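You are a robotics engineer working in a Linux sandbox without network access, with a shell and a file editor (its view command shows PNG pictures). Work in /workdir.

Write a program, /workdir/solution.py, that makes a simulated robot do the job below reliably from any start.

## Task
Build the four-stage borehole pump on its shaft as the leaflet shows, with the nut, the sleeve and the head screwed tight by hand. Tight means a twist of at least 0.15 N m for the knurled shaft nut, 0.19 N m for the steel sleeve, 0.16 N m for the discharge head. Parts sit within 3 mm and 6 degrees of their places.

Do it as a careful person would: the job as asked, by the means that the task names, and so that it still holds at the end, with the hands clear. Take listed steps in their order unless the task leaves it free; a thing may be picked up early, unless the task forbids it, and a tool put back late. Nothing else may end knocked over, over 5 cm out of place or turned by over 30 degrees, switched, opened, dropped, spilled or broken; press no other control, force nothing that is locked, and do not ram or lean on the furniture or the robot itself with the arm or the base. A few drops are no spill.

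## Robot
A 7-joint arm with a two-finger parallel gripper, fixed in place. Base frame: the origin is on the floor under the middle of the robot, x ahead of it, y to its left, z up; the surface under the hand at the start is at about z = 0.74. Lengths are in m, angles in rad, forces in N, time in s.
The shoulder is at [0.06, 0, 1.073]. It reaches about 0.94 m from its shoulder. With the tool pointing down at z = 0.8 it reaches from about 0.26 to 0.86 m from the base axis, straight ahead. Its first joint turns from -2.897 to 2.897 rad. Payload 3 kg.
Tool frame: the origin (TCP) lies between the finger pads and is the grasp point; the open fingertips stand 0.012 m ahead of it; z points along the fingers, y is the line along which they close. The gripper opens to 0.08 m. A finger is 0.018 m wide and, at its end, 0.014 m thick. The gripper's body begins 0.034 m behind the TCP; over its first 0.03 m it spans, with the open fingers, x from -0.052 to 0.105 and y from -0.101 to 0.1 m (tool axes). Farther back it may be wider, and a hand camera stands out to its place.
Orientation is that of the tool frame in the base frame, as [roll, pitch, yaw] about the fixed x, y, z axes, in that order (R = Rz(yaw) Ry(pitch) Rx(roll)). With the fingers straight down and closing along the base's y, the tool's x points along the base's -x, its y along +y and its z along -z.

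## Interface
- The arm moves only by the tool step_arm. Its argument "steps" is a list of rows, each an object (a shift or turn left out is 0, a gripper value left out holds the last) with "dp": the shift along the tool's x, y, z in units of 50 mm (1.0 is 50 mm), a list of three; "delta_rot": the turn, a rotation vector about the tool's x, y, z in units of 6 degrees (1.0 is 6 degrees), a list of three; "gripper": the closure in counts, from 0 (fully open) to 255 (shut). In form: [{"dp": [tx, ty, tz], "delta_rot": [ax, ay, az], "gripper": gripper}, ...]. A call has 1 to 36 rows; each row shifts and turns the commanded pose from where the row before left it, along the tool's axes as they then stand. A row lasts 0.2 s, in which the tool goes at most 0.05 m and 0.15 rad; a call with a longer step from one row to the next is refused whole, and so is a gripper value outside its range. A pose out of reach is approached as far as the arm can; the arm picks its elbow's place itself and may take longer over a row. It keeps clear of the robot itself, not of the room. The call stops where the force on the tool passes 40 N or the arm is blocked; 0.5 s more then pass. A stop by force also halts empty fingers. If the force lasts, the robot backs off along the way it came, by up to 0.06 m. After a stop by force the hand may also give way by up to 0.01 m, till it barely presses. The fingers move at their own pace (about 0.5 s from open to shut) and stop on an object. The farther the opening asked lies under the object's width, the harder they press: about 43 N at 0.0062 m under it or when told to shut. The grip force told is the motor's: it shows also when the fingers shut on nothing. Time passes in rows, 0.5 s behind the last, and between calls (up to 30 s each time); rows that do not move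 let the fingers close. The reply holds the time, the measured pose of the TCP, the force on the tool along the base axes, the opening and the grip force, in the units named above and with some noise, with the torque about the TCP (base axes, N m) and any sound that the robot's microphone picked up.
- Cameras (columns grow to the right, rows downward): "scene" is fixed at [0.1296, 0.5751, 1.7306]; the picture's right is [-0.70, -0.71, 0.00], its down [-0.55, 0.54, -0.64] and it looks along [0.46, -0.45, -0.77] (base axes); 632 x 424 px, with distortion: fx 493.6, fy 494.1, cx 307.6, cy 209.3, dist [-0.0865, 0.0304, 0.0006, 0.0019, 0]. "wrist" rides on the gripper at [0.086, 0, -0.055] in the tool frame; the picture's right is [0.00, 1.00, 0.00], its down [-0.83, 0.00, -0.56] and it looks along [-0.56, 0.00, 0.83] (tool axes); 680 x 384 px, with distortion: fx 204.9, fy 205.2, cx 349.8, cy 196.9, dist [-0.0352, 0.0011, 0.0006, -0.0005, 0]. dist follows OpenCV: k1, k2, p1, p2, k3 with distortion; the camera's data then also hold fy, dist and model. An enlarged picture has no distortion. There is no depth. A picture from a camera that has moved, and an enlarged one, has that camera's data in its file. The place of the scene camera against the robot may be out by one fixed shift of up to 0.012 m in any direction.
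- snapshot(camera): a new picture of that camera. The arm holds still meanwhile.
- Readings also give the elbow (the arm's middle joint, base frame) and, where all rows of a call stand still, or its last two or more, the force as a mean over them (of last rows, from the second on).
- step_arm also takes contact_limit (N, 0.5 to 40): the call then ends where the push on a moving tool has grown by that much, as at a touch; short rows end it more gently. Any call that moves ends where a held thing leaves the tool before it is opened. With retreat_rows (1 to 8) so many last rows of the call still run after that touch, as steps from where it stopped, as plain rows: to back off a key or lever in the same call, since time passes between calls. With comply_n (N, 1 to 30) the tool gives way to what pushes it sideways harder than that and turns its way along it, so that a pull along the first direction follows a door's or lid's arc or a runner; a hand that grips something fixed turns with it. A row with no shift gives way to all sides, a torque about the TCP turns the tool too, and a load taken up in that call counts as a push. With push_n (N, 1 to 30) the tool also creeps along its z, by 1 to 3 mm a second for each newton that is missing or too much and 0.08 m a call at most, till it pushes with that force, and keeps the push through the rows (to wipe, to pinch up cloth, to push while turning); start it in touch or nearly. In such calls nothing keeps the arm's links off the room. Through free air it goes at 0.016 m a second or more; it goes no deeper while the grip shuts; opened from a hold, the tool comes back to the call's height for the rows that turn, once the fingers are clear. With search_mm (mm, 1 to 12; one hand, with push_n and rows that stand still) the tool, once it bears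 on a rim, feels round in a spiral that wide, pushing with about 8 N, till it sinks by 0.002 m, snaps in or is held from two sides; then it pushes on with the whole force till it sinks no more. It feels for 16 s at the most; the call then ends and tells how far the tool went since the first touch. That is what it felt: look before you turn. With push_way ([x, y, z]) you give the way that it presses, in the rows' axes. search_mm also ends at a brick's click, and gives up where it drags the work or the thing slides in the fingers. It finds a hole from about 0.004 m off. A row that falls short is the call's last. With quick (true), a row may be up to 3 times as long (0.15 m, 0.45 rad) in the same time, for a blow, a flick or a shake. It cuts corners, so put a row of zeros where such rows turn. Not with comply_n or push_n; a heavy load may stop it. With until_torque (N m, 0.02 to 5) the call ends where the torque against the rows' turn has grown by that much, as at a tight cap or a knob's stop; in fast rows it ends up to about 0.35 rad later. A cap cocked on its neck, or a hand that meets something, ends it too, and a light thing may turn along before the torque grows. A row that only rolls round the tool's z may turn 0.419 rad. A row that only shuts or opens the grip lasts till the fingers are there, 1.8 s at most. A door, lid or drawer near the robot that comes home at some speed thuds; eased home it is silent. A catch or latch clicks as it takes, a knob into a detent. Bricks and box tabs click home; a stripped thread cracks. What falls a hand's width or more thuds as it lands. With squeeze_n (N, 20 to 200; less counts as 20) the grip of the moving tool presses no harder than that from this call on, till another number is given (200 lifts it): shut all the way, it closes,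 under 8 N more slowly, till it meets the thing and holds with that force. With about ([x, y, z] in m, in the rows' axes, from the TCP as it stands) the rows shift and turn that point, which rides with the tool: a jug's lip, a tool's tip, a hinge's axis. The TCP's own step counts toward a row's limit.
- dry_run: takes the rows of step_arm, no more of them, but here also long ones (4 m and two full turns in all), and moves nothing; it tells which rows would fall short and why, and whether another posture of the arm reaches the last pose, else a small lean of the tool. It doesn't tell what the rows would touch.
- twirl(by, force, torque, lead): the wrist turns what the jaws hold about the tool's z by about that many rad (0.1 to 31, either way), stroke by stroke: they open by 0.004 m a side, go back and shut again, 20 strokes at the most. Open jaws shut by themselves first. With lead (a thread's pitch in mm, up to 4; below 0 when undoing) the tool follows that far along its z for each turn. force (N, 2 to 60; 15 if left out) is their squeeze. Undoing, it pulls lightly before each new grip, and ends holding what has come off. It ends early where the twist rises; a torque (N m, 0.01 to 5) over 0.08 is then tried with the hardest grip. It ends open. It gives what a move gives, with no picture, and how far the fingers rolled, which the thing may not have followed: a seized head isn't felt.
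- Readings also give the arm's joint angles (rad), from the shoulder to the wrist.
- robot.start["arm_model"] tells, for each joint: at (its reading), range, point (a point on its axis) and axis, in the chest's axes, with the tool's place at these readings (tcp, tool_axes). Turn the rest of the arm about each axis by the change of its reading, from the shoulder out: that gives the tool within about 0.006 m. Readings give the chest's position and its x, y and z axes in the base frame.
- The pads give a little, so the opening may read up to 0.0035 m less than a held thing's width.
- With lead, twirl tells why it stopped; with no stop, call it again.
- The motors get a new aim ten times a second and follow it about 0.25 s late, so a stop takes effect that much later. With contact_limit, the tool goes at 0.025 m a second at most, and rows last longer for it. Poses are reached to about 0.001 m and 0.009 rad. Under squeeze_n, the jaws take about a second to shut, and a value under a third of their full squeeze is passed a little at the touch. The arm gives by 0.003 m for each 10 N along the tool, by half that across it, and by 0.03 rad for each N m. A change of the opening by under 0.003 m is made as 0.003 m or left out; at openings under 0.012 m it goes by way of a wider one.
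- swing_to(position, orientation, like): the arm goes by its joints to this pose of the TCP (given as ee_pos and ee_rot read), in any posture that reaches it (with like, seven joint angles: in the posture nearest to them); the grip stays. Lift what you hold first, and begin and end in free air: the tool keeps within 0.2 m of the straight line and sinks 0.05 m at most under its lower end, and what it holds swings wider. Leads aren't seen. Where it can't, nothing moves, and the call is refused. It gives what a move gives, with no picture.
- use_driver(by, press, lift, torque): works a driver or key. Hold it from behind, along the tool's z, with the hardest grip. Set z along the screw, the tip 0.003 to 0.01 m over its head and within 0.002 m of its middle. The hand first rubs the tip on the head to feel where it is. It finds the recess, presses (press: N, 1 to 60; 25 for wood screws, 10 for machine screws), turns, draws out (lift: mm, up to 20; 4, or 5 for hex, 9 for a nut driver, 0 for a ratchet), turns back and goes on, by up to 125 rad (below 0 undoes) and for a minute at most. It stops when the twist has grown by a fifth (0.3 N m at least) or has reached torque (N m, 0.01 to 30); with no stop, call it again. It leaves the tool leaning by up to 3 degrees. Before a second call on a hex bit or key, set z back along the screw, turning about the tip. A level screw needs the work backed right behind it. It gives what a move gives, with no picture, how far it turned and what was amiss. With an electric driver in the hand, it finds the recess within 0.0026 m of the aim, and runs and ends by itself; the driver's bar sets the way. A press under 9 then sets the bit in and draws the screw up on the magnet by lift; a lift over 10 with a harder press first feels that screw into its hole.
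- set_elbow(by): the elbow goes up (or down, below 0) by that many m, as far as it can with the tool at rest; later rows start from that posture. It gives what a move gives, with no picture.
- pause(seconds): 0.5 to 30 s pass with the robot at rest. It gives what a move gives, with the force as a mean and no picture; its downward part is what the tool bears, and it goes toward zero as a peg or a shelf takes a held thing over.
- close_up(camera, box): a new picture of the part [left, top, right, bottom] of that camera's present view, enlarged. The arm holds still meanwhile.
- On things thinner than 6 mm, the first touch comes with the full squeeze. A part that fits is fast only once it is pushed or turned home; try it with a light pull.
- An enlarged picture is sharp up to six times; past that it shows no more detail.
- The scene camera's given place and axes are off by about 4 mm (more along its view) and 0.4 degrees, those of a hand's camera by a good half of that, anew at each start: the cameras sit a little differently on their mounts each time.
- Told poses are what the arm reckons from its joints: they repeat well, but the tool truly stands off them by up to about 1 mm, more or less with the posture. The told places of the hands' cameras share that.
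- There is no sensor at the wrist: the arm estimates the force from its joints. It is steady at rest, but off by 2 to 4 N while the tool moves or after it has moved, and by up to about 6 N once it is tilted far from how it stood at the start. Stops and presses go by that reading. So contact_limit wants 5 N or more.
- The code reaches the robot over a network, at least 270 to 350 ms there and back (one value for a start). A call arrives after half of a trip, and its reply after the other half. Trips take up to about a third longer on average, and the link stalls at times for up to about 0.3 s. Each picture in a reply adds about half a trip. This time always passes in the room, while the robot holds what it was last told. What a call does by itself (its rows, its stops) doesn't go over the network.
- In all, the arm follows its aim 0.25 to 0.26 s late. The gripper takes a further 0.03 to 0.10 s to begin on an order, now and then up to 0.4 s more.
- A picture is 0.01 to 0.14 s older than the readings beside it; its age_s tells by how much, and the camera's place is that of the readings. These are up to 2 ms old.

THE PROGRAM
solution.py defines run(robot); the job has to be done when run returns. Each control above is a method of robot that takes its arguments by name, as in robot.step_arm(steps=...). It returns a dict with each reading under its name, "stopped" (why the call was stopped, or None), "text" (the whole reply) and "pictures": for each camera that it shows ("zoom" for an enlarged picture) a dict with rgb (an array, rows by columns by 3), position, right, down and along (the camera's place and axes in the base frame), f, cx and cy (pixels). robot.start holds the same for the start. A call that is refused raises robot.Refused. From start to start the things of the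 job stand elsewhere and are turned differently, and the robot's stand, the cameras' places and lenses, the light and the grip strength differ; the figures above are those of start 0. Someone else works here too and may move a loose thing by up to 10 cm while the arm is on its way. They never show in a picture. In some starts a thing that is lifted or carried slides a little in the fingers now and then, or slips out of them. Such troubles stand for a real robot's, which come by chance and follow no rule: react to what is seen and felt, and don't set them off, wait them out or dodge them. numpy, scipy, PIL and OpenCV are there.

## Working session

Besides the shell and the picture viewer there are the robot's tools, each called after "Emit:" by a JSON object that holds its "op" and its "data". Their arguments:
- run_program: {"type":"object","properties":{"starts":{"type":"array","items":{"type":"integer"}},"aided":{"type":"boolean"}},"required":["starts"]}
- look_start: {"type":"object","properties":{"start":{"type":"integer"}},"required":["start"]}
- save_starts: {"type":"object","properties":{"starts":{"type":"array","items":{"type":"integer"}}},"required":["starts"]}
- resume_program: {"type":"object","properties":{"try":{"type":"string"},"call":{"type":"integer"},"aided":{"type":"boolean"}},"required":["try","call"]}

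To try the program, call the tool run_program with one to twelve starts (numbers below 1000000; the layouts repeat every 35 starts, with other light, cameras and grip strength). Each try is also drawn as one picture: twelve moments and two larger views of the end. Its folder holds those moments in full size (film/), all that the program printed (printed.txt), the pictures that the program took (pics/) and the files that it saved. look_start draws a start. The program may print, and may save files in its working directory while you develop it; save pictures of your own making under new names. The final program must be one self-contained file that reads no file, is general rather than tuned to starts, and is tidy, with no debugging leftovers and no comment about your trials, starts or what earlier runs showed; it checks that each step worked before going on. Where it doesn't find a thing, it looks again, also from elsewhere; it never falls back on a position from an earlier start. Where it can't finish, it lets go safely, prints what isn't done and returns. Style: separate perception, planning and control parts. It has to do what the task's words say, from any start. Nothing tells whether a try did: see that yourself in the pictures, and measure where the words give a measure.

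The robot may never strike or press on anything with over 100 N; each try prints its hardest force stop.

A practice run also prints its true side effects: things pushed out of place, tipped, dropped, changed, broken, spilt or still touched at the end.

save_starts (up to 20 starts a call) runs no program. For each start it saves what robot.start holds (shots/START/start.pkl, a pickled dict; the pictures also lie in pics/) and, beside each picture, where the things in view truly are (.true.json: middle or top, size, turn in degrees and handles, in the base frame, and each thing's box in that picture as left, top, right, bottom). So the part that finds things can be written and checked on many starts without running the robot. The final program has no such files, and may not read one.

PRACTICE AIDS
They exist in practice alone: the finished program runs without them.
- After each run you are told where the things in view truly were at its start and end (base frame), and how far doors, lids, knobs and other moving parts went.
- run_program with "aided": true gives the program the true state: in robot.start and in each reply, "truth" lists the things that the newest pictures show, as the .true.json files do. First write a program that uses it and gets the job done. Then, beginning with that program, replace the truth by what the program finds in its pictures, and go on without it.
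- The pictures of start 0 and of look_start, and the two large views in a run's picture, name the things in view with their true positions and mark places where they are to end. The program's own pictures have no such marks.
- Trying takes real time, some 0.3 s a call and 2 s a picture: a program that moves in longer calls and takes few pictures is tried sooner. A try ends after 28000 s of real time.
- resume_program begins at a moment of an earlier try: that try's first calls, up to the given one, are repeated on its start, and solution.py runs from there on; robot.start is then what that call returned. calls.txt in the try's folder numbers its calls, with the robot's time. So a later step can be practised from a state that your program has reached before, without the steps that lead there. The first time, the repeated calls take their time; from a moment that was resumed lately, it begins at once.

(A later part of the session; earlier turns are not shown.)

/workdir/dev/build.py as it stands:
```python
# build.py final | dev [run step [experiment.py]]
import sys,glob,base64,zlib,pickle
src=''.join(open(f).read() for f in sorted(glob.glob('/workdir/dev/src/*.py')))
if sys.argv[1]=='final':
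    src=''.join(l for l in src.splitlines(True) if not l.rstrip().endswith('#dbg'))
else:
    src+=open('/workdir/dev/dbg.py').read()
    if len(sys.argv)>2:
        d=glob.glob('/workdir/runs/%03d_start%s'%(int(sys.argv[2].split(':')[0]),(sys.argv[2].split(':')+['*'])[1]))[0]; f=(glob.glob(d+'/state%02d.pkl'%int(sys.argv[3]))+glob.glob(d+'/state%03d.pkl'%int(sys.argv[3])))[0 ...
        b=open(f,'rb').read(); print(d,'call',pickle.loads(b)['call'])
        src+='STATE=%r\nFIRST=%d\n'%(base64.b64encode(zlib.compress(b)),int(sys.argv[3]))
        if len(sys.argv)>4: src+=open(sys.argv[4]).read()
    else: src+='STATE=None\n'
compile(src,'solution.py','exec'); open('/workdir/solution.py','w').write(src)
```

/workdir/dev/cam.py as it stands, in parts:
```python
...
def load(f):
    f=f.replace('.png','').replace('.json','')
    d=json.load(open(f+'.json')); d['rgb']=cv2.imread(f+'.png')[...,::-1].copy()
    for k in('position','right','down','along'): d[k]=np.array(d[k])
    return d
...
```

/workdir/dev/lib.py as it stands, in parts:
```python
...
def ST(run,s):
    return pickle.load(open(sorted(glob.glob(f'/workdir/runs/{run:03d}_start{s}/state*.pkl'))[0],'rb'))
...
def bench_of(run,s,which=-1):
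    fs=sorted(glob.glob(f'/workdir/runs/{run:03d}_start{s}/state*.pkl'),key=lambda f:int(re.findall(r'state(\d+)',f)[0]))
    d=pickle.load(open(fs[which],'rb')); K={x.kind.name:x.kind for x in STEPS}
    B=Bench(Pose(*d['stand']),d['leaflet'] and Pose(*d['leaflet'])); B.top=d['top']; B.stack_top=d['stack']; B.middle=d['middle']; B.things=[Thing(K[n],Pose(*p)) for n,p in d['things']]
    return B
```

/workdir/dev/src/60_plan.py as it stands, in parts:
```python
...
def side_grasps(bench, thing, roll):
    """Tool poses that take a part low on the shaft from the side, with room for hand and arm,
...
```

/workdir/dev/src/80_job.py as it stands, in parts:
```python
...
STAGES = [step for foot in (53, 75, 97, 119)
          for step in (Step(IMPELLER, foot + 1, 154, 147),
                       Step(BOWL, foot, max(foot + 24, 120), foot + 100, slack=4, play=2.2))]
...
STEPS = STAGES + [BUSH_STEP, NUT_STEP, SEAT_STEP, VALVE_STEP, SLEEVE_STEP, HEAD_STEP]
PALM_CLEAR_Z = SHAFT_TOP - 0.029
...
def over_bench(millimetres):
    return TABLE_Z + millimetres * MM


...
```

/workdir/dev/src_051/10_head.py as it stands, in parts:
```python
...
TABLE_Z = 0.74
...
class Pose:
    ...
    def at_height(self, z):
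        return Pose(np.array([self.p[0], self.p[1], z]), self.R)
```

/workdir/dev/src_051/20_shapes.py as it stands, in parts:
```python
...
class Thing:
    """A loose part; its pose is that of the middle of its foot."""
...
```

```bash
cd /workdir; sed -n 1,300p dev/src/80_job.py
```

```text
# ======================================================================================
# The job
# ======================================================================================

@dataclass(frozen=True)
class Step:
    """One step of the leaflet. Heights are those of the part's foot over the bench, in mm:
    where it belongs, where it meets what guides it, and from where on it may be let go.
    A screwed part has a `thread` of that length and counts as tight from `twist` N m on.
    A `loose` part only stands on the one below, and can be pushed aside or off. `slack` is how
    far off the pump's axis a part can come to lie, and `play` how far it may."""
    kind: Kind
    home: float
    gate: float
    caught: float
    thread: float = 0.0
    pitch: float = 0.0
    twist: float = 0.0
    loose: bool = False
    slack: float = 0.0
    play: float = 1.6

    @property
    def top(self):
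        return over_bench(self.home) + self.kind.shape.height

    def over_home(self, pose):
        return (pose.p[2] - over_bench(self.home)) / MM

    def is_placed(self, pose, axis):
        """Whether the part is home, or on its thread."""
        return (self.over_home(pose) < self.thread + 2.2 and lean_of(pose.R) < 4 * DEG
                and gap(pose.p, axis.p) < self.play * MM)


STAGES = [step for foot in (53, 75, 97, 119)
          for step in (Step(IMPELLER, foot + 1, 154, 147),
                       Step(BOWL, foot, max(foot + 24, 120), foot + 100, slack=4, play=2.2))]
BUSH_STEP = Step(BUSH, 142, 154, 148)
NUT_STEP = Step(NUT, 153.3, 166, 161.5, thread=5.7, pitch=1.0, twist=0.15)
SEAT_STEP = Step(SEAT, 140.7, 146, 144, loose=True, slack=5)
VALVE_STEP = Step(VALVE, 173, 180, 176, loose=True, slack=5, play=2.2)
SLEEVE_STEP = Step(SLEEVE, 45, 180, 53, thread=4.5, pitch=1.5, twist=0.19)
HEAD_STEP = Step(HEAD, 178.8, 188, 185.5, thread=4.5, pitch=1.5, twist=0.16)
STEPS = STAGES + [BUSH_STEP, NUT_STEP, SEAT_STEP, VALVE_STEP, SLEEVE_STEP, HEAD_STEP]

PALM_CLEAR_Z = SHAFT_TOP - 0.029
LOOK_ALIKES = (HEAD, VALVE, NUT)
CARRYING_PACE = 0.7
TRIES_PER_STEP = 12


def over_bench(millimetres):
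    return TABLE_Z + millimetres * MM


class Builder:
    def __init__(self, robot):
        self.arm = Arm(robot)
        self.bench = None
        self.axis = None
        self.surveys = 0
        self.tops = {}
        self.done = 0
        self.to_undo = []
        self.unchecked = False

    # ---- getting about ----

    def crossing(self, goal, height=None):
        """The way across the bench to over a goal; none is needed for a goal straight above or below."""
        arm = self.arm
        if gap(goal.p, arm.pose.p) < 0.015 and np.linalg.norm(rotvec(goal.R @ arm.pose.R.T)) < 0.2:
            return []
        return plan_crossing(self.bench, arm.terms, arm_terms(goal), arm.load, height)

    def go(self, goal, height=None, opening=None, elbow_up=False):
        """Goes up, across and down to a pose."""
        arm, way = self.arm, self.crossing(goal, height)
        pace = CARRYING_PACE if arm.load else 1.0
        if way:
            if not arm.is_at(way[0]):
                arm.move(way[0], pace)
            arm.move(way[-1], pace, opening, via=way[1:-1])
        if elbow_up:
            arm.raise_elbow()
        if not way or not arm.is_at(goal, 0.004):
            arm.move(goal, pace, opening)

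    def look_from(self, viewpoint):
        """Takes the empty, open hand to a pose high over the bench."""
        self.go(viewpoint, opening=0.08)
        if self.arm.straighten():
            self.go(viewpoint)

    def first_in_reach(self, tools):
        """The index of the first of these poses that the arm can be brought to; None if none."""
        for index, tool in enumerate(itertools.islice(tools, 30)):
            if self.arm.reaches(self.crossing(backed_off(tool)) + [backed_off(tool), tool]):
                return index
        return None

    # ---- getting to know the bench ----

    def find_pump(self):
        """Finds the stand, measures its shaft and calibrates the wrist camera on it."""
        scene = self.arm.scene()
        for rough in self.stand_guesses(scene):
            self.go(tool_over(rough - 0.06 * unit(rough - SHOULDER), 1.08), 1.08, opening=0.08)
            wide = self.arm.snapshot()
            rough = find_stand(Patch(wide, rough, 0.3))
            if rough is None:
                continue
            stand, quality = locate_stand(self.arm.close_up(rough + 0.03 * UP, 0.1), rough)
            log("stand", stand.p, heading(stand.R[:, 0]), quality)  #dbg
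            if quality > 0.5 and self.measure_shaft(stand):
                self.bench.leaflet = find_leaflet([scene, wide], self.bench.stand)
                log("leaflet", self.bench.leaflet and self.bench.leaflet.p)  #dbg
                return
        raise Trouble("the pump stand was not found")

    def stand_guesses(self, scene):
        """Where to look for the stand: where the scene camera sees it, then all along the bench."""
        sight = scene.pose.R[:, 2]
        middle = scene.pose.p + sight * (TABLE_Z - scene.pose.p[2]) / sight[2]
        seen = find_stand(Patch(scene, middle, 0.45))
        if seen is not None:
            yield seen
        for turn in (0, 0.4, -0.4, 0.8, -0.8):
            yield tool_pose(heading(middle - SHOULDER) + turn, 0.58, TABLE_Z).p

    def measure_shaft(self, stand):
        overviews, tip_views = [], []
        for roll in np.array([-90, 0, 90, 180]) * DEG:
            self.go(tool_over(stand.p, SHAFT_TOP + 0.045, roll), SHAFT_TOP + 0.045)
            overviews.append(self.arm.close_up(stand.p + 0.03 * UP, 0.075))
            tip_views.append(self.arm.close_up(stand.at_height(SHAFT_TOP - 0.012).p, 0.018))
        stand, mount, quality = calibrate(overviews, tip_views, stand)
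        axis, tip_quality = locate_shaft(tip_views, stand)
        log("calib", stand.p, heading(stand.R[:, 0]), mount, quality)  #dbg
        log("hex", (axis.p - stand.p) / MM, tip_quality, heading(axis.R[:, 0]) / DEG)  #dbg
        if quality < SURE_FIT or tip_quality < 0.45:
            return False
        self.arm.mount, self.axis, self.bench = mount, axis, Bench(stand, None)
        return True

    def survey(self, enough=lambda: False):
        """Looks over the bench from several places, other ones each time."""
        away = heading(self.bench.stand.p - SHOULDER)
        shift = (0, 0.17, -0.17, 0.55, -0.4)[self.surveys % 5]
        self.surveys += 1
        for turn, radius in ((0, 0.68), (0.42, 0.68), (0.5, 0.42), (0, 0.38), (-0.5, 0.42), (-0.42, 0.68)):
            self.look_from(tool_pose(away + turn + shift, radius, 1.06))
            self.bench.update(self.arm.snapshot())
            if enough():
                break
        log("survey", [(t.kind.name.split()[-1], *t.centre[:2].round(3).tolist()) for t in self.bench.things])  #dbg

    # ---- finding a part ----

    def candidates(self, kind):
        things = [t for t in self.bench.things if t.kind is kind and gap(t.centre, SHOULDER) < 0.95]
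        return sorted(things, key=lambda t: gap(t.centre, self.bench.stand.p))

    def sight(self, kind, first=None):
        """Finds a part of this kind and measures its pose from above."""
        for _ in range(5):
            if not self.candidates(kind):
                self.survey(enough=lambda: self.candidates(kind))
            things = self.candidates(kind)
            if not things and kind in LOOK_ALIKES:
                things = [t for other in LOOK_ALIKES for t in self.candidates(other)]
            if not things:
                continue
            thing = first if first in things else next((t for t in things if can_grasp(self.bench, t)), things[0])
            thing = self.examine(thing)
            if thing and thing.kind is kind:
                return thing
        raise Trouble(f"no {kind.name} was found")

    def examine(self, thing):
        """Looks closely at a thing and records what is really there."""
        far = gap(thing.centre, SHOULDER) > 0.74
        roll = np.clip(self.arm.roll, -0.6, 0.6) if far else self.arm.easy_roll
        self.look_from(tool_over(thing.centre, TRAVEL_Z, roll))
        found = self.identify(thing)
        if found is None:
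            self.bench.forget(thing)
            self.bench.update(self.arm.snapshot())
            nearby = [t for t in self.candidates(thing.kind) if gap(t.centre, thing.centre) < 0.015]
            found = self.identify(nearby[0]) if nearby else None
            for unconfirmed in nearby:
                self.bench.forget(unconfirmed)
        if found:
            found = self.right_way_round(found)
            self.bench.forget(thing)
            self.bench.note(found)
        return found

    def identify(self, thing):
        shape = thing.kind.shape
        view = self.arm.close_up(thing.centre, max(shape.radius, shape.height / 2) + 0.022)
        others = [k for k in LOOK_ALIKES if k is not thing.kind] if thing.kind in LOOK_ALIKES else []
        return recognise(view, thing, [thing.kind] + others, 0.022)

    def either_end(self, kind):
        return kind.even and kind not in self.tops

    def right_way_round(self, thing):
        """Gives a part whose ends look alike the ends that it is known to have, else the handy ones."""
        kind, axis = thing.kind, thing.pose.R[:, 2]
        if kind in self.tops and abs(axis @ self.tops[kind]) < 0.5:
            del self.tops[kind]
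        return thing.turned_over() if kind.even and axis @ self.tops.get(kind, UP) < 0 else thing

    def note_top(self, load):
        """Remembers where a part's top end, if it is known, points as it leaves the fingers."""
        if load.kind in self.tops:
            self.tops[load.kind] = (self.arm.pose @ load.pose).R[:, 2]

    # ---- handling a part ----

    def pick(self, thing):
        """Takes a thing from the bench; tells whether it is held upright and straight."""
        kind, shape = thing.kind, thing.kind.shape
        grasps, trial = itertools.tee(plan_grasps(self.bench, thing, self.arm.roll, self.either_end(kind)))
        index = self.first_in_reach(grasp.tool for grasp in trial)
        if index is None:
            raise Trouble(f"there is no way to grasp the {kind.name}")
        grasp = next(itertools.islice(grasps, index, None))
        log("  grasp", arm_terms(grasp.tool), grasp.straight, round(grasp.opening, 3), round(grasp.cost, 1))  #dbg
        self.go(backed_off(grasp.tool), opening=grasp.opening, elbow_up=arm_room(self.bench, grasp.tool) < 0.04)
        view = self.arm.close_up(thing.centre, max(shape.radius, shape.height / 2) + 0.012)
        pose, quality = locate_near(view, thing, 0.006)
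        log("  hover", (pose.p - thing.pose.p)[:2] / MM, round(quality, 2))  #dbg
        if quality < GOOD_FIT:
            raise Trouble(f"the {kind.name} is no longer where it was")
        tool = pose @ thing.pose.inverse() @ grasp.tool
        thing.pose = pose
        if not self.arm.feel(tool, limit=8):
            raise Trouble(f"the hand touched something on its way to the {kind.name}")
        if not self.arm.grip(thing, grasp.width):
            self.arm.release()
            raise Trouble(f"the fingers missed the {kind.name}")
        self.bench.forget(thing)
        return grasp.straight

    def measure_load(self):
        """Measures how the held part really sits between the fingers; tells whether that worked."""
        arm, shape = self.arm, self.arm.load.kind.shape
        thing = arm.load.moved(arm.pose)
        view = arm.close_up(thing.centre, max(shape.radius, shape.height / 2) + 0.016)
        pose, quality = locate_in_hand(view, arm.pose, thing)
        found = arm.pose.inverse() @ pose
        log("  in hand", (found.p - arm.load.pose.p) / MM, rotvec(found.R @ arm.load.pose.R.T) / DEG, round(quality, 2))  #dbg
        if quality > 0.45:
            arm.load = Thing(thing.kind, found)
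        return quality > 0.45

    def set_down(self):
        """Puts the held part on a free place, as nearly upright as it can, and lets go of it."""
        arm, kind = self.arm, self.arm.load.kind
        for _ in range(2):
            tools, trial = itertools.tee(
                plan_set_down(self.bench, arm.load, self.either_end(kind), arm.load.moved(arm.pose).centre, arm.roll))
            index = self.first_in_reach(trial)
            if index is None:
                raise Trouble(f"there is no place to put the {kind.name} down")
            tool = next(itertools.islice(tools, index, None))
            log("  set down", arm_terms(tool), round(lean_of((tool @ arm.load.pose).R) / DEG))  #dbg
            self.go(tool.shifted(0.025 * UP))
            before = arm.load
            self.measure_load()
            if np.abs(arm.load.outline() - before.outline()).max() < 0.003:
                break
        arm.feel(tool.shifted(-0.001 * UP), limit=8)
        thing = arm.load.moved(arm.pose)
        self.note_top(arm.load)
        arm.release()
        arm.move(backed_off(arm.pose), pace=0.4)
        lean = kind.comes_to_rest(lean_of(thing.pose.R))
        thing.pose = resting_at(kind.shape, thing.centre, heading(thing.pose.R[:, 2]), lean)
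        self.bench.note(thing)
        return thing

    def move_aside(self, thing):
        """Takes a thing to a free place, if it is still there."""
        thing = self.examine(thing)
        if thing:
            self.pick(thing)
            self.set_down()

    def fetch(self, kind):
        """Gets a part of this kind into the hand, upright and straight."""
        thing = None
        for _ in range(8):
            thing = self.sight(kind, first=thing)
            neighbours = [] if can_grasp(self.bench, thing) else things_in_the_way(self.bench, thing)
```

```bash
cd /workdir; sed -n 300,600p dev/src/80_job.py; cat dev/dbg.py; cat dev/exp/lodged.py; cat dev/brief.sh
```

```text
            neighbours = [] if can_grasp(self.bench, thing) else things_in_the_way(self.bench, thing)
            movable = next((t for t in neighbours if can_grasp(self.bench, t)), None)
            if movable:
                self.move_aside(movable)
            elif self.pick(thing):
                return
            else:
                thing = self.set_down()
        raise Trouble(f"the {kind.name} could not be stood upright")

    def bring_in(self):
        """Moves the parts that the pump will hide by their turn, while they can still be reached."""
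        for thing in list(self.bench.things):
            later = [index for index, step in enumerate(STEPS) if step.kind is thing.kind and index > self.done]
            if later:
                grown_up = self.bench.with_only([thing], max(step.top for step in STEPS[:later[-1]]))
                if not can_grasp(grown_up, thing, tight_ones=False) and can_grasp(self.bench, thing):
                    log("  bring in", thing.kind.name, thing.centre)  #dbg
                    self.move_aside(thing)

    # ---- working on the pump ----

    def mount(self, step):
        """Guides the held part onto the pump and lets go of it."""
        arm, kind = self.arm, step.kind
        above = max(self.bench.stack_top, SHAFT_TOP) + 0.012
        axis = plan_mounting(self.axis.at_height(above), arm.load, arm.roll)
        self.unchecked = True
        for _ in range(4):
            self.go(axis @ arm.load.pose.inverse())
            if not self.measure_load() or lean_of(DOWN @ arm.load.pose.R) > 8 * DEG:
                raise Trouble(f"the {kind.name} sits askew in the fingers")
            tool = axis @ arm.load.pose.inverse()
            drop = tool.p[2] - above
            arm.settle(tool.shifted(-0.008 * UP))
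            gate = tool.at_height(over_bench(step.gate + 1.5) + drop)
            if arm.feel(gate):
                arm.settle(gate)
                arm.feel(tool.at_height(max(over_bench(step.home - 0.5) + drop, PALM_CLEAR_Z)), limit=12)
            log("  foot at", (arm.pose.p[2] - drop - TABLE_Z) / MM)  #dbg
            if arm.pose.p[2] - drop < over_bench(step.caught):
                return arm.release()
            arm.feel(tool, limit=15)
        raise Trouble(f"the {kind.name} does not go onto the pump")

    def look_on_pump(self, step, highest):
        """The pose of the step's part on the pump, its foot at most so high; None if not there."""
        shape, home, highest = step.kind.shape, over_bench(step.home), over_bench(highest)
        height = max(highest + shape.height, SHAFT_TOP, self.bench.stack_top) + 0.04
        near = gap(self.arm.pose.p, self.axis.p) < 0.02
        self.go(tool_over(self.axis.p, height, self.arm.easy_roll), height if near else max(height, TRAVEL_Z))
        view = self.arm.close_up(self.axis.at_height((home + highest) / 2 + 0.7 * shape.height).p,
                                 shape.radius + 0.02 + 0.3 * (highest - home))
        pose, quality = locate_on_pump(view, step.kind, self.axis, step.slack * MM, home - 0.003, highest)
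        log("  on pump", (pose.p - self.axis.at_height(home).p) / MM, lean_of(pose.R) / DEG, round(quality, 2))  #dbg
        if step.kind is BOWL and step.over_home(pose) < 10:
            _, uncovered = locate_on_pump(view, IMPELLER, self.axis, 0, home - 0.002, home + 0.004)
            quality *= quality > uncovered
        return pose if quality > GOOD_FIT else None

    def inspect(self, step, anywhere=False):
        """Looks for the step's part about its place, and higher up where it may have stuck."""
        heights = [step.home + step.thread + 6, max(step.gate, 166) + 2]
        for highest in heights[::-1] if anywhere else heights:
            pose = self.look_on_pump(step, highest)
            if pose is not None:
                return pose
        return None

    def take_position(self, kind, pose):
        """Brings the open fingers round a part on the pump, in line with the shaft."""
        tool = tool_over(self.axis.p, pose.p[2] + kind.grip_height, self.arm.easy_roll)
        self.go(tool.shifted(0.025 * UP), tool.p[2] + 0.025, opening=kind.width + 0.016)
        self.arm.feel(tool, limit=8)
        self.arm.settle(tool, tolerance=0.0006)

    def screw_tight(self, step, pose):
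        """Turns a part till it is seen to be home and felt to be tight. Tells whether it came
        tight, or only spins in its place. Twice the twist that counts as tight is asked for
        at first, and less where the fingers slip before they get there."""
        margins, stalled = [2.0, 1.25, 1.05], False
        for _ in range(9):
            self.take_position(step.kind, pose)
            left = max(step.over_home(pose), 0)
            is_down = left < 1.5 or stalled
            tight = self.arm.twirl(by=min(5 + 10 * left / step.pitch, 31), force=40 if is_down else 15,
                                   torque=margins[0] * step.twist, lead=step.pitch)
            pose = self.inspect(step)
            if pose is None:
                raise Trouble(f"the {step.kind.name} is no longer on the pump")
            if tight and step.over_home(pose) < 1.8:
                return True
            stalled = step.over_home(pose) > left - 0.7
            if is_down and stalled:
                del margins[0]
            if not margins:
                break
        if step.over_home(pose) > 1.8:
            self.to_undo = [step]
            raise Trouble(f"the {step.kind.name} does not go down its thread")
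        return False

    def lift_off(self, kind, pose, width):
        """Shuts the fingers on a part on the pump and draws it up; tells whether it came."""
        arm = self.arm
        if not arm.grip(self.right_way_round(Thing(kind, pose)), width):
            arm.release()
            raise Trouble(f"the fingers missed the {kind.name} on the pump")
        start, rise = arm.pose, max(self.bench.stack_top, SHAFT_TOP) + 0.012 - pose.p[2]
        is_loose = arm.feel(start.shifted(0.008 * UP), limit=15, pace=0.02)
        if is_loose and any(arm.feel(start.shifted(rise * UP), limit=15) for _ in range(3)):
            return True
        arm.feel(start)
        arm.release()
        return False

    def take_off(self, step, pose):
        """Gets a part off the pump into the hand, unscrewing it where that is needed."""
        kind, arm = step.kind, self.arm
        for attempt in range(6):
            self.take_position(kind, pose)
            is_free = step is not SLEEVE_STEP and attempt == 0 or step.over_home(pose) > step.thread - 0.8
            if step.thread and (not is_free or attempt % 2):
                arm.twirl(by=-12, force=25, torque=6 * step.twist, lead=-step.pitch)
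                is_free = arm.opening < kind.width + 0.002
                pose = pose.at_height(arm.pose.p[2] - kind.grip_height)
            if (is_free or not step.thread) and self.lift_off(kind, pose, kind.width):
                return
            pose = self.inspect(step)
            if pose is None:
                break
        raise Trouble(f"the {kind.name} does not come off the pump")

    def take_off_sideways(self, kind, pose):
        """Takes a part to the bench that sits too low on the shaft to be reached from above."""
        upright = self.axis.at_height(pose.p[2])
        tools = side_grasps(self.bench, Thing(kind, upright), self.arm.roll)
        index = self.first_in_reach(tools)
        if index is None:
            raise Trouble(f"the {kind.name} is stuck where the fingers cannot reach it")
        log("  side grasp", arm_terms(tools[index]))  #dbg
        self.go(backed_off(tools[index]), opening=kind.width + 0.022, elbow_up=True)
        if not self.arm.feel(tools[index], limit=8):
            raise Trouble(f"the hand touched something on its way to the {kind.name}")
        if not self.lift_off(kind, upright, kind.width):
            raise Trouble(f"the {kind.name} does not come off the pump")
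        self.set_down()

    def clear_top(self, step):
        """Feels for a part that has lodged on the pump too much askew to be recognised, and
        takes it to the bench."""
        arm, kind = self.arm, step.kind
        tool = tool_over(self.axis.p, over_bench(step.gate - 3) + kind.grip_height, arm.easy_roll)
        self.go(tool.shifted(0.035 * UP), tool.p[2] + 0.035, opening=min(kind.width + 0.03, 0.08))
        arm.feel(tool, limit=8)
        if not arm.meets_something(0.6 * kind.width):
            arm.release()
        elif self.lift_off(kind, self.axis.at_height(arm.pose.p[2] - kind.grip_height), arm.opening):
            self.set_down()

    def undo(self, step):
        """Takes the step's part off the pump again and puts it on the bench."""
        pose = self.inspect(step, anywhere=True)
        if pose is not None:
            self.take_off(step, pose)
            self.set_down()

    def turn_over(self, step):
        """The step's part finds no thread: the part whose ends look alike is upside down. It has
        to come off again, with what is on it."""
        culprit = SLEEVE_STEP if step is HEAD_STEP else step
        self.tops[culprit.kind] = -UP
        self.to_undo = STEPS[STEPS.index(culprit):self.done + 1][::-1]
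        self.done = STEPS.index(culprit)
        raise Trouble(f"no thread is found; the {culprit.kind.name} has to be turned over")

    def is_in_place(self, step):
        pose = self.inspect(step)
        return pose is not None and step.is_placed(pose, self.axis)

    def loose_parts_stand(self):
        """Checks the loose parts that are on the pump by now, and goes back to one that is not."""
        for index, step in enumerate(STEPS[:self.done]):
            if step.loose and not self.is_in_place(step):
                self.done = index
                return False
        return True

    def complete(self, step):
        """Does one step of the leaflet, or what is left of it, and checks it."""
        pose = self.inspect(step, anywhere=True) if self.unchecked else None
        if self.unchecked and pose is None:
            self.clear_top(step)
            if step in (VALVE_STEP, SLEEVE_STEP) and not self.loose_parts_stand():
                return
        self.unchecked = pose is not None
        if pose is None or not step.is_placed(pose, self.axis):
            if pose is None:
                self.fetch(step.kind)
            elif pose.p[2] + step.kind.grip_height < PALM_CLEAR_Z:
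                self.take_off_sideways(step.kind, pose)
                self.fetch(step.kind)
            else:
                self.take_off(step, pose)
            self.mount(step)
            pose = self.inspect(step)
            if pose is None or not step.is_placed(pose, self.axis):
                raise Trouble(f"the {step.kind.name} is not in its place")
            if step in (NUT_STEP, HEAD_STEP) and step.over_home(pose) < step.thread / 2:
                self.turn_over(step)
        if step is SLEEVE_STEP and not self.is_in_place(VALVE_STEP):
            self.to_undo, self.done = [SLEEVE_STEP], STEPS.index(SEAT_STEP)
            raise Trouble("the check valve has left its seat")
        if step.thread and not self.screw_tight(step, pose):
            if step in (NUT_STEP, HEAD_STEP):
                self.turn_over(step)
            raise Trouble(f"the {step.kind.name} does not come tight")
        self.bench.stack_top = max(self.bench.stack_top, step.top)
        self.done += 1

    def empty_hand(self):
        """After a trouble: puts down what the fingers still hold, or looks where it has fallen."""
        load = self.arm.load
        if self.arm.still_holds():
            self.set_down()
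        elif load:
            self.note_top(load)
            self.survey()

    def assemble(self):
        """Works through the steps. After a trouble, the step is taken up again from what is seen."""
        troubles, reached = 0, self.done
        while self.done < len(STEPS):
            checkpoint(self, self.done)  #dbg
            try:
                self.empty_hand()
                if self.to_undo:
                    self.undo(self.to_undo[0])
                    del self.to_undo[0]
                else:
                    if troubles == 0:
                        self.bring_in()
                    self.complete(STEPS[self.done])
                self.unchecked = self.done < reached
            except Trouble as trouble:
                print(f"Step {self.done + 1}: {trouble}.")
                troubles += 1
                if troubles == TRIES_PER_STEP:
                    raise
            if self.done > reached:
                troubles, reached = 0, self.done

    def withdraw(self):
        """Lets go of anything that is still held, on the bench, and lifts the hand clear."""
        arm = self.arm
        if arm.still_holds():
            try:
                self.set_down()
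            except Trouble:
                arm.feel(arm.pose.at_height(TABLE_Z), limit=8)
                arm.release()
        self.go(arm.pose.at_height(max(arm.pose.p[2], 1.08)))


def run(robot):
    builder = Builder(robot)
    try:
        builder.find_pump()
        builder.survey()
        builder.assemble()
        print("The pump is built.")
    except Trouble as trouble:
        left = ", ".join(step.kind.name for step in STEPS[builder.done:])
        print(f"Stopped because {trouble}. Not done: {left}.")
    try:
        builder.withdraw()
    except Trouble as trouble:
        print(f"The hand could not be withdrawn: {trouble}.")


import pickle, traceback
np.set_printoptions(precision=4, suppress=True, linewidth=200)
CALLS = [0, 0.0, 0]; GUARD = [0, 0]
_survey = Builder.survey
def _counted_survey(self, *a, **k):
    GUARD[1] += 1; return _survey(self, *a, **k)
Builder.survey = _counted_survey
def log(*a):
    print("[%d %.0f p%d]" % tuple(CALLS), *[np.round(x, 2 if np.abs(x).max() > 1.3 else 4) if isinstance(x, (np.ndarray, np.floating)) else x for x in a])
class Counted:
    def __init__(s, r): s._r = r; s.start = r.start; s.Refused = r.Refused
    def __getattr__(s, n):
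        def f(**k):
            CALLS[0] += 1
            if GUARD[1] > 4 + GUARD[0]: raise RuntimeError("guard")
            r = getattr(s._r, n)(**k)
            CALLS[1] = r.get("time_s", CALLS[1]); CALLS[2] += len(r.get("pictures") or ())
            return r
        return f
def checkpoint(b, number):
    if number != getattr(b, '_last', None): GUARD[0] = GUARD[1]
    b._last = number
    B = b.bench; pp = lambda p: p and (p.p, p.R)
    pickle.dump(dict(mount=b.arm.mount, axis=pp(b.axis), stand=pp(B.stand), leaflet=pp(B.leaflet), top=B.top, stack=B.stack_top, middle=B.middle,
                     things=[(t.kind.name, pp(t.pose)) for t in B.things], call=CALLS[0], done=b.done, tops={k.name: v for k, v in b.tops.items()}, undo=[STEPS.index(x) for x in b.to_undo]), open("state%03d.pkl" % CALLS[0], "wb"))
    log("STEP", number, STEPS[number].kind.name if number < len(STEPS) else "", b.arm.reply["joint angles"])
def restore(b, d):
    K = {s.kind.name: s.kind for s in STEPS}
    b.arm.mount = d["mount"]; b.axis = Pose(*d["axis"]); b.bench = B = Bench(Pose(*d["stand"]), d["leaflet"] and Pose(*d["leaflet"]))
    b.done = d.get("done", FIRST); b.tops = {K[n]: v for n, v in d.get("tops", {}).items()}; b.to_undo = [STEPS[i] for i in d.get("undo", [])]; B.top = d["top"]; B.stack_top = d["stack"]; B.middle = d["middle"]; B.things = [Thing(K[n], Pose(*p)) for n, p in d["things"]]
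_run = run
def run(robot):
    try:
        if STATE:
            import base64, zlib
            d = pickle.loads(zlib.decompress(base64.b64decode(STATE))); CALLS[0] = d["call"]
            b = Builder(Counted(robot)); restore(b, d)
            if "experiment" in globals(): experiment(b)
            else:
                b.assemble()
                b.arm.move(b.arm.pose.at_height(1.08))
        else: _run(Counted(robot))
    except Exception:
        print(traceback.format_exc()[-1200:])
    print("END", CALLS, " " * 2000)
def experiment(b):
    b.unchecked = True
    del STEPS[b.done + 1:]
    b.assemble(); b.withdraw()
#!/bin/bash
# brief.sh RUN : only the notable lines
for d in $(ls -d /workdir/runs/$(printf %03d $1)_start${2:-*}); do echo "== $d"
python3 - $d/printed.txt <<'P'
import sys,re
L=open(sys.argv[1]).read().splitlines()
q={}
for l in L:
    m=re.search(r'(hover|in hand|on pump).* ([\d.]+)$',l)
    if m: q.setdefault(m[1],[]).append(float(m[2]))
    if re.search(r'settle|   feel|grip |foot at|twirl|STEP|changed by as much|rose to the torque|calib|hex|stand \[|leaflet \[|grasp .* True',l): continue
    if m and float(m[2])>.72: continue
    k=re.search(r'  look .*\] 0 \[([\d.]+)',l)
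    if k and float(k[1])>.8: continue
    print(l.strip()[:(150 if 'survey' not in l else 330)])
P
done
```

```bash
cd /workdir; python3 dev/build.py dev 51:78 72 dev/exp/lodged.py; ls runs/051_start78/*.pkl; tail -30 runs/051_start78/printed.txt | cut -c1-200
```

```text
/workdir/runs/051_start78 call 72
runs/051_start78/state030.pkl
runs/051_start78/state049.pkl
runs/051_start78/state072.pkl
runs/051_start78/state074.pkl
runs/051_start78/state076.pkl
runs/051_start78/state078.pkl
runs/051_start78/state080.pkl
runs/051_start78/state082.pkl
runs/051_start78/state084.pkl
runs/051_start78/state086.pkl
runs/051_start78/state088.pkl
runs/051_start78/state090.pkl
runs/051_start78/state092.pkl
Step 2: the diffuser bowl is stuck where the fingers cannot reach it.
[76 126 p29] STEP 1 diffuser bowl [-0.147, 0.12, 0.145, 2.196, -0.019, 0.833, -0.33]
[78 127 p30]   on pump [0.25 0.43 7.22] 0.858512446213543 0.7
Step 2: the diffuser bowl is stuck where the fingers cannot reach it.
[78 127 p30] STEP 1 diffuser bowl [-0.145, 0.119, 0.145, 2.199, -0.019, 0.82, -0.328]
[80 129 p31]   on pump [0.31 0.32 6.81] 0.6961956062659643 0.66
Step 2: the diffuser bowl is stuck where the fingers cannot reach it.
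[80 129 p31] STEP 1 diffuser bowl [-0.141, 0.12, 0.143, 2.197, -0.033, 0.829, -0.316]
[82 130 p32]   on pump [0.21 0.5  6.86] 0.9490485434676676 0.69
Step 2: the diffuser bowl is stuck where the fingers cannot reach it.
[82 130 p32] STEP 1 diffuser bowl [-0.145, 0.117, 0.143, 2.203, -0.019, 0.819, -0.33]
[84 132 p33]   on pump [0.22 0.45 6.27] 0.8221363779841561 0.7
Step 2: the diffuser bowl is stuck where the fingers cannot reach it.
[84 132 p33] STEP 1 diffuser bowl [-0.145, 0.122, 0.145, 2.197, -0.021, 0.827, -0.326]
[86 133 p34]   on pump [0.23 0.41 6.8 ] 0.7073088093857531 0.71
Step 2: the diffuser bowl is stuck where the fingers cannot reach it.
[86 133 p34] STEP 1 diffuser bowl [-0.145, 0.117, 0.145, 2.199, -0.019, 0.82, -0.33]
[88 134 p35]   on pump [0.3  0.41 6.53] 0.8604051455583968 0.71
Step 2: the diffuser bowl is stuck where the fingers cannot reach it.
[88 134 p35] STEP 1 diffuser bowl [-0.141, 0.12, 0.143, 2.197, -0.033, 0.829, -0.318]
[90 136 p36]   on pump [0.18 0.49 6.4 ] 0.766485512013016 0.66
Step 2: the diffuser bowl is stuck where the fingers cannot reach it.
[90 136 p36] STEP 1 diffuser bowl [-0.145, 0.117, 0.145, 2.204, -0.019, 0.817, -0.33]
[92 138 p37]   on pump [0.29 0.41 6.66] 0.8154010788147859 0.71
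Step 2: the diffuser bowl is stuck where the fingers cannot reach it.
[92 138 p37] STEP 1 diffuser bowl [-0.145, 0.12, 0.143, 2.196, -0.021, 0.831, -0.328]
[94 139 p38]   on pump [0.16 0.43 6.55] 0.9555943918359988 0.7
Step 2: the diffuser bowl is stuck where the fingers cannot reach it.
Stopped because the diffuser bowl is stuck where the fingers cannot reach it. Not done: diffuser bowl, stage impeller, diffuser bowl, stage impeller, diffuser bowl, stage impeller, diffuser bowl, shaf
END [95, 141.2, 38]                                                                                                                                                                                     
```

Emit:
{"op": "resume_program", "data": {"try": "051_start78", "call": 72}}

```text
start 78: the program ran to its end; ended at 207 s after 47 calls; force stops 0; side effects: none; picture: runs/052_start78/film.png
truly, at the start (base frame, m): stage impeller middle [0.483, 0.087, 0.751], turned 91.0 degrees; diffuser bowl middle [0.664, -0.349, 0.751], turned -153.0 degrees; stage impeller middle [0.616, 0.289, 0.751], turned 13.0 degrees; diffuser bowl middle [0.467, -0.227, 0.751], turned 46.0 degrees; stage impeller middle [0.44, 0.218, 0.751], turned 160.0 degrees; diffuser bowl middle [0.591, -0.252, 0.751], turned 169.0 degrees; stage impeller middle [0.52, 0.161, 0.751], turned 16.0 degrees; diffuser bowl middle [0.728, -0.192, 0.751], turned 169.0 degrees; shaft bush middle [0.798, 0.092, 0.746], turned -179.0 degrees; valve seat middle [0.375, 0.092, 0.758], turned -55.0 degrees; check valve middle [0.539, 0.078, 0.752], turned -4.0 degrees; knurled shaft nut middle [0.65, 0.106, 0.746], turned -86.0 degrees; steel sleeve middle [0.6, -0.142, 0.768], turned -175.0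 degrees; discharge head middle [0.768, -0.083, 0.759], turned -79.0 degrees
truly, at the end (base frame, m): stage impeller middle [0.605, 0.0, 0.805], turned 90.0 degrees; diffuser bowl middle [0.664, -0.349, 0.751], turned -153.0 degrees; stage impeller middle [0.616, 0.289, 0.751], turned 13.0 degrees; diffuser bowl middle [0.467, -0.227, 0.751], turned 46.0 degrees; stage impeller middle [0.44, 0.218, 0.751], turned 160.0 degrees; diffuser bowl middle [0.605, 0.0, 0.804], turned -160.0 degrees; stage impeller middle [0.52, 0.161, 0.751], turned 16.0 degrees; diffuser bowl middle [0.462, 0.367, 0.751], turned -132.0 degrees; shaft bush middle [0.798, 0.092, 0.746], turned -179.0 degrees; valve seat middle [0.375, 0.092, 0.758], turned -55.0 degrees; check valve middle [0.539, 0.078, 0.752], turned -4.0 degrees; knurled shaft nut middle [0.65, 0.106, 0.746], turned -86.0 degrees; steel sleeve middle [0.6, -0.142, 0.768], turned -175.0 degrees; discharge head middle [0.768, -0.083, 0.759], turned -79.0 degrees; leaflet middle [0.958, -0.072, 0.873], turned -92.0 degrees
    grip 0.049 26.9
[106 189 p7]   in hand [-0.3083 -0.8716  0.6462] [-0.022  -0.5111  0.    ] 0.84
[111 195 p7]    settle [-0.091  -0.3678 -0.1366] [-0.0051 -0.0925 -0.0331]
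[112 198 p7]    feel [0.109  0.4322 0.4634] [ 2.3 -0.5 -1.3]
[114 200 p7]    settle [-0.091  -0.0678 -0.0366] [-0.0046  0.0221  0.1374]
[115 201 p7]    feel [-0.191  -0.5678  0.    ] [ 1.4  0.4 -0.5]
[115 201 p7]   foot at 112.96
[118 204 p8]   on pump [ 0.0842 -0.1387  0.076 ] 0.10372942761345168 0.81
END [119, 206.6, 8]
```

```bash
cd /workdir; cut -c1-200 runs/052_start78/printed.txt; cat > /tmp/t.py <<'P'
exec(open('/workdir/dev/lib.py').read())
import glob,pickle
for d in sorted(glob.glob('/workdir/runs/051_start*')):
    fs=sorted(glob.glob(d+'/state*.pkl'))
    s=pickle.load(open(fs[0],'rb'))
    B=bench_of(s); axis=Pose(*s['axis'])
    out=[]
    for i,step in enumerate(STAGES):
        B.stack_top=max([TABLE_Z+0.053]+[x.top for x in STEPS[:i]])
        pose=axis.at_height(over_bench(step.home+4))
        low=pose.p[2]+step.kind.grip_height<PALM_CLEAR_Z
        out.append(len(side_grasps(B,Thing(step.kind,pose),0.3)) if low else '-')
    print(d[-8:],out)
P
cat dev/lib.py | head -60; python3 /tmp/t.py
```

```text
[73 0 p1] STEP 1 diffuser bowl [-0.143, 0.12, 0.145, 2.199, -0.028, 0.822, -0.321]
[75 124 p2]   on pump [0.2  0.18 4.51] 9.43155839539177 0.77
[76 124 p2]   side grasp [-0.    0.55  0.82 -1.31 -0.    1.57]
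[79 136 p2]    elbow [ 0.18  0.42  0.25  1.94 -1.16  1.72 -0.69] [0.254, 0.055, 1.3301] time_s: 135.8
ee_pos: [0.6058, 0.0229, 0.9999]
ee_rot: [3.129, -1.305, -1.564]
force: [1.5, 0.8, 1.0
[81 140 p2]    feel [ 0.5229  0.519  -0.2128] [ 1.5  1.8 -0.7]
[82 142 p2]    grip 0.05 27.1
[83 145 p2]    feel [-0.1 -0.2  0.6] [ 1.8  2.  -1.6]
[84 150 p2]    feel [ 0.4    -0.3    -0.4872] [ 2.6  0.9 -0.8]
[85 150 p2]   set down [ 0.73  0.54  0.77 -0.96 -0.    1.57] 20
[89 158 p3]   in hand [1.14 0.18 1.95] [-0.02 11.77 -0.  ] 0.86
[90 158 p3]   set down [ 0.73  0.55  0.76 -0.93 -0.    1.58] 10
[92 161 p4]   in hand [-1.1336 -0.2992  0.3048] [-0.0174 -0.0129  0.    ] 0.84
[93 164 p4]    feel [-0.23  1.06  2.29] [ 1.2 -0.5  8.9]
[98 175 p5]   look diffuser bowl [ 0.5911 -0.2528  0.751 ] [-0.021  -0.0185] 0 [0.85, 0.85, 0.75]
[99 175 p5]   grasp [-0.44  0.59  0.76  0.   -0.    1.49] True 0.068 0.0
[101 178 p6]   hover [ 0.3822 -0.1758] 0.89
[102 182 p6]    feel [ 0.5211 -0.1463  0.4   ] [1.6 0.  0.6]
[103 183 p6]    grip 0.049 26.9
[106 189 p7]   in hand [-0.3083 -0.8716  0.6462] [-0.022  -0.5111  0.    ] 0.84
[111 195 p7]    settle [-0.091  -0.3678 -0.1366] [-0.0051 -0.0925 -0.0331]
[112 198 p7]    feel [0.109  0.4322 0.4634] [ 2.3 -0.5 -1.3]
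[114 200 p7]    settle [-0.091  -0.0678 -0.0366] [-0.0046  0.0221  0.1374]
[115 201 p7]    feel [-0.191  -0.5678  0.    ] [ 1.4  0.4 -0.5]
[115 201 p7]   foot at 112.96
[118 204 p8]   on pump [ 0.0842 -0.1387  0.076 ] 0.10372942761345168 0.81
END [119, 206.6, 8]                                                                                                                                                                                     
import sys,glob,json,os,pickle
sys.path.insert(0,'/workdir/dev')
for _f in sorted(glob.glob('/workdir/dev/src/*.py')): exec(compile(open(_f).read(),_f,'exec'))
from cam import load
def log(*a): pass
np.set_printoptions(precision=4,suppress=True,linewidth=160)
def rundir(run): return glob.glob(f'/workdir/runs/{run:03d}_*')[0]
def pic(run,n): return load(glob.glob(f'{rundir(run)}/pics/{n:03d}_*.png')[0])
def overlay(v,items,sc=1.0):
    im=cv2.resize(v.rgb,None,fx=sc,fy=sc,interpolation=cv2.INTER_CUBIC)
    for shape,pose in items:
        X,T=edges_in_view(v,shape,pose)
        for p in (v.project(pose.apply(X))+.5)*sc-.5: cv2.circle(im,(int(p[0]*16),int(p[1]*16)),12,(0,255,0),-1,cv2.LINE_AA,4)
    return im
def tile(ims,cols,out='/tmp/a.png',sc=1):
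    if sc!=1: ims=[cv2.resize(i,None,fx=sc,fy=sc,interpolation=cv2.INTER_AREA) for i in ims]
    h=max(i.shape[0] for i in ims); w=max(i.shape[1] for i in ims); M=np.zeros((-(-len(ims)//cols)*h,cols*w,3),np.uint8)
    for k,i in enumerate(ims): M[k//cols*h:k//cols*h+i.shape[0],k%cols*w:k%cols*w+i.shape[1]]=i
    cv2.imwrite(out,M[...,::-1])
def peaks(views,pose,rs,zs,sides=0,k=10,shape=None,centres=[(0,0)],turn=0):
    from scipy.ndimage import maximum_filter
    M=np.zeros((len(zs),len(rs)))
    a=(np.arange(72)+.5)/72*2*np.pi; nm=(np.floor(a*sides/(2*np.pi))+.5)*2*np.pi/sides if sides else a
    U=np.c_[np.cos(a+turn),np.sin(a+turn),0*a]/np.cos(a-nm)[:,None]; T=np.c_[-np.sin(nm+turn),np.cos(nm+turn),0*a]@pose.R.T
    for c in centres:
      X=pose.apply((rs[None,:,None,None]*U+zs[:,None,None,None]*UP+[*c,0])*MM)
      for v in views: M+=np.sqrt(v.contrast(v.project(X),v.normals(X,T),.7)).mean(-1)/len(views)/len(centres)
    I=np.argwhere(M==maximum_filter(M,5)); I=sorted(I,key=lambda i:-M[tuple(i)])[:k]
    return [(round(float(rs[j]),1),round(float(zs[i]),1),round(float(M[i,j]),2)) for i,j in I]
KN={'stage impeller':'impeller','diffuser bowl':'bowl','shaft bush':'bush','valve seat':'seat','check valve':'valve','knurled shaft nut':'nut','steel sleeve':'sleeve','discharge head':'head'}
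def truth(s):
    T={}
    for c in('scene','wrist'):
        d=json.load(open(f'/workdir/shots/{s}/pics/000_{c}.true.json'))
        for t in d['things']: T[(t['name'],tuple(t['centre']))]=t
    return list(T.values())
def start(s): return pickle.load(open(f'/workdir/shots/{s}/start.pkl','rb'))
KK=dict(impeller=IMPELLER,bowl=BOWL,bush=BUSH,seat=SEAT,valve=VALVE,nut=NUT,sleeve=SLEEVE,head=HEAD)
COL=dict(bench=(40,70,40),grey=(120,120,120),red=(255,0,0),blue=(0,0,255),brass=(180,120,0),yellow=(255,255,0),dark=(120,0,120),pale=(255,255,255),steel=(0,200,200))
def show(p):
    im=np.zeros(p.in_view.shape+(3,),np.uint8); im[p.masks['open']]=60
    for k,c in COL.items(): im[p.masks[k]]=c
    return im
def start_views(s):
    st=start(s); tool=Pose(np.array(st['ee_pos']),Rotation.from_euler('xyz',st['ee_rot']).as_matrix())
    return View(st['pictures']['scene']),View(st['pictures']['wrist'],screen=hand_screen(tool,.08))
def P(run,s,k):
    fs=[f for f in sorted(glob.glob(f'/workdir/runs/{run:03d}_start{s}/pics/*.png'),key=lambda f:int(os.path.basename(f).split('_')[0])) if not os.path.basename(f).startswith('000')]
    return load(fs[k-1])
def ST(run,s):
    return pickle.load(open(sorted(glob.glob(f'/workdir/runs/{run:03d}_start{s}/state*.pkl'))[0],'rb'))
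def V(run,s,k,opening=None):
    p=P(run,s,k); v=View(p,ST(run,s)['mount'])
    return v
def toolof(v):
    T=Pose(WRIST_CAMERA,np.array([[0,1,0],[-.8290,0,-.5592],[-.5592,0,.8290]]).T)
    return v.told@T.inverse()
import re
def events(run,s,what,kind):
    out=[];cur=''Traceback (most recent call last):
  File "/tmp/t.py", line 6, in <module>
    B=bench_of(s); axis=Pose(*s['axis'])
TypeError: bench_of() missing 1 required positional argument: 's'
```

View /workdir/runs/052_start78/film.png

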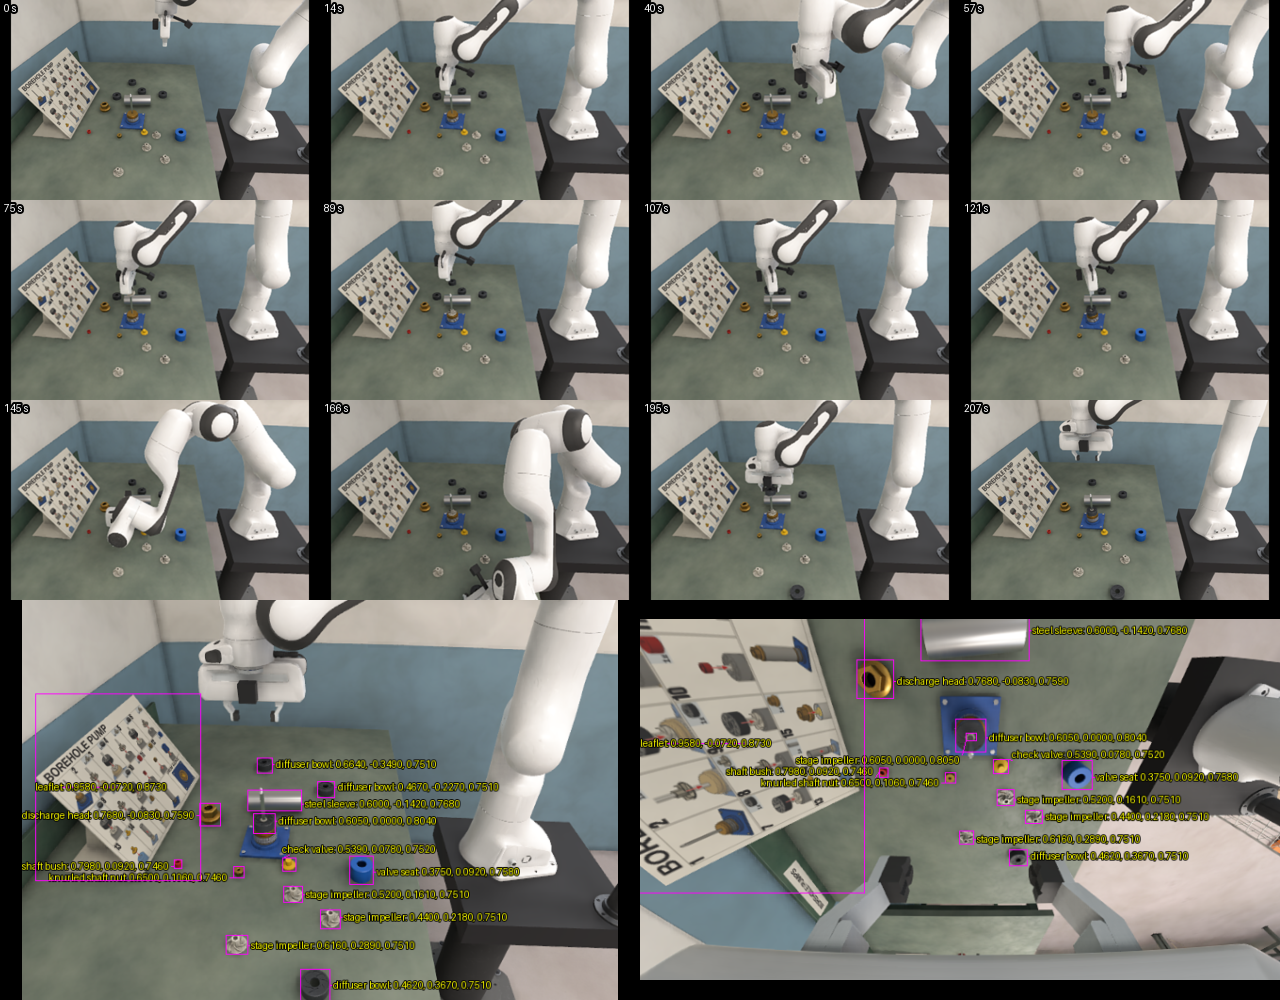

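```bash
cd /workdir; grep -n "def bench_of" -A8 dev/lib.py; cat > /tmp/t.py <<'P'
exec(open('/workdir/dev/lib.py').read())
import glob,pickle
for d in sorted(glob.glob('/workdir/runs/051_start*')):
    st=int(d.split('start')[1])
    s=ST(51,st)
    B=bench_of(51,st); axis=Pose(*s['axis'])
    if isinstance(B,tuple): B=B[0]
    out=[]
    for i,step in enumerate(STAGES):
        B.stack_top=max([TABLE_Z+0.053]+[x.top for x in STEPS[:i]])
        pose=axis.at_height(over_bench(step.home+4))
        low=pose.p[2]+step.kind.grip_height<PALM_CLEAR_Z
        out.append(len(side_grasps(B,Thing(step.kind,pose),0.3)) if low else '-')
    print(d[-8:],out)
P
python3 /tmp/t.py
```

```text
70:def bench_of(run,s,which=-1):
71-    fs=sorted(glob.glob(f'/workdir/runs/{run:03d}_start{s}/state*.pkl'),key=lambda f:int(re.findall(r'state(\d+)',f)[0]))
72-    d=pickle.load(open(fs[which],'rb')); K={x.kind.name:x.kind for x in STEPS}
73-    B=Bench(Pose(*d['stand']),d['leaflet'] and Pose(*d['leaflet'])); B.top=d['top']; B.stack_top=d['stack']; B.middle=d['middle']; B.things=[Thing(K[n],Pose(*p)) for n,p in d['things']]
74-    return B
_start72 [26, 26, 92, 92, 108, 108, '-', '-']
_start75 [16, 16, 63, 61, 73, 73, '-', '-']
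_start77 [27, 27, 87, 87, 101, 101, '-', '-']
_start78 [24, 24, 72, 70, 100, 99, '-', '-']
_start79 [16, 16, 63, 63, 73, 73, '-', '-']
_start80 [18, 18, 66, 66, 79, 79, '-', '-']
_start81 [13, 13, 55, 55, 65, 65, '-', '-']
_start82 [18, 18, 66, 65, 77, 77, '-', '-']
_start84 [18, 18, 65, 65, 77, 77, '-', '-']
_start85 [27, 27, 86, 86, 102, 102, '-', '-']
_start86 [22, 22, 79, 79, 93, 93, '-', '-']
_start88 [21, 21, 73, 73, 88, 88, '-', '-']
```

```bash
cd /workdir; sed -i 's/bench_of(51,st)/bench_of(51,st,0)/' /tmp/t.py; python3 /tmp/t.py
```

```text
_start72 [26, 26, 89, 89, 108, 108, '-', '-']
_start75 [16, 16, 61, 59, 72, 72, '-', '-']
_start77 [27, 27, 86, 86, 101, 101, '-', '-']
_start78 [24, 24, 72, 70, 100, 99, '-', '-']
_start79 [16, 16, 59, 59, 70, 70, '-', '-']
_start80 [18, 18, 65, 65, 79, 79, '-', '-']
_start81 [13, 13, 47, 47, 61, 61, '-', '-']
_start82 [18, 18, 61, 60, 76, 76, '-', '-']
_start84 [18, 18, 64, 64, 77, 77, '-', '-']
_start85 [27, 27, 79, 79, 98, 98, '-', '-']
_start86 [22, 22, 79, 79, 93, 93, '-', '-']
_start88 [21, 21, 63, 63, 83, 83, '-', '-']
```

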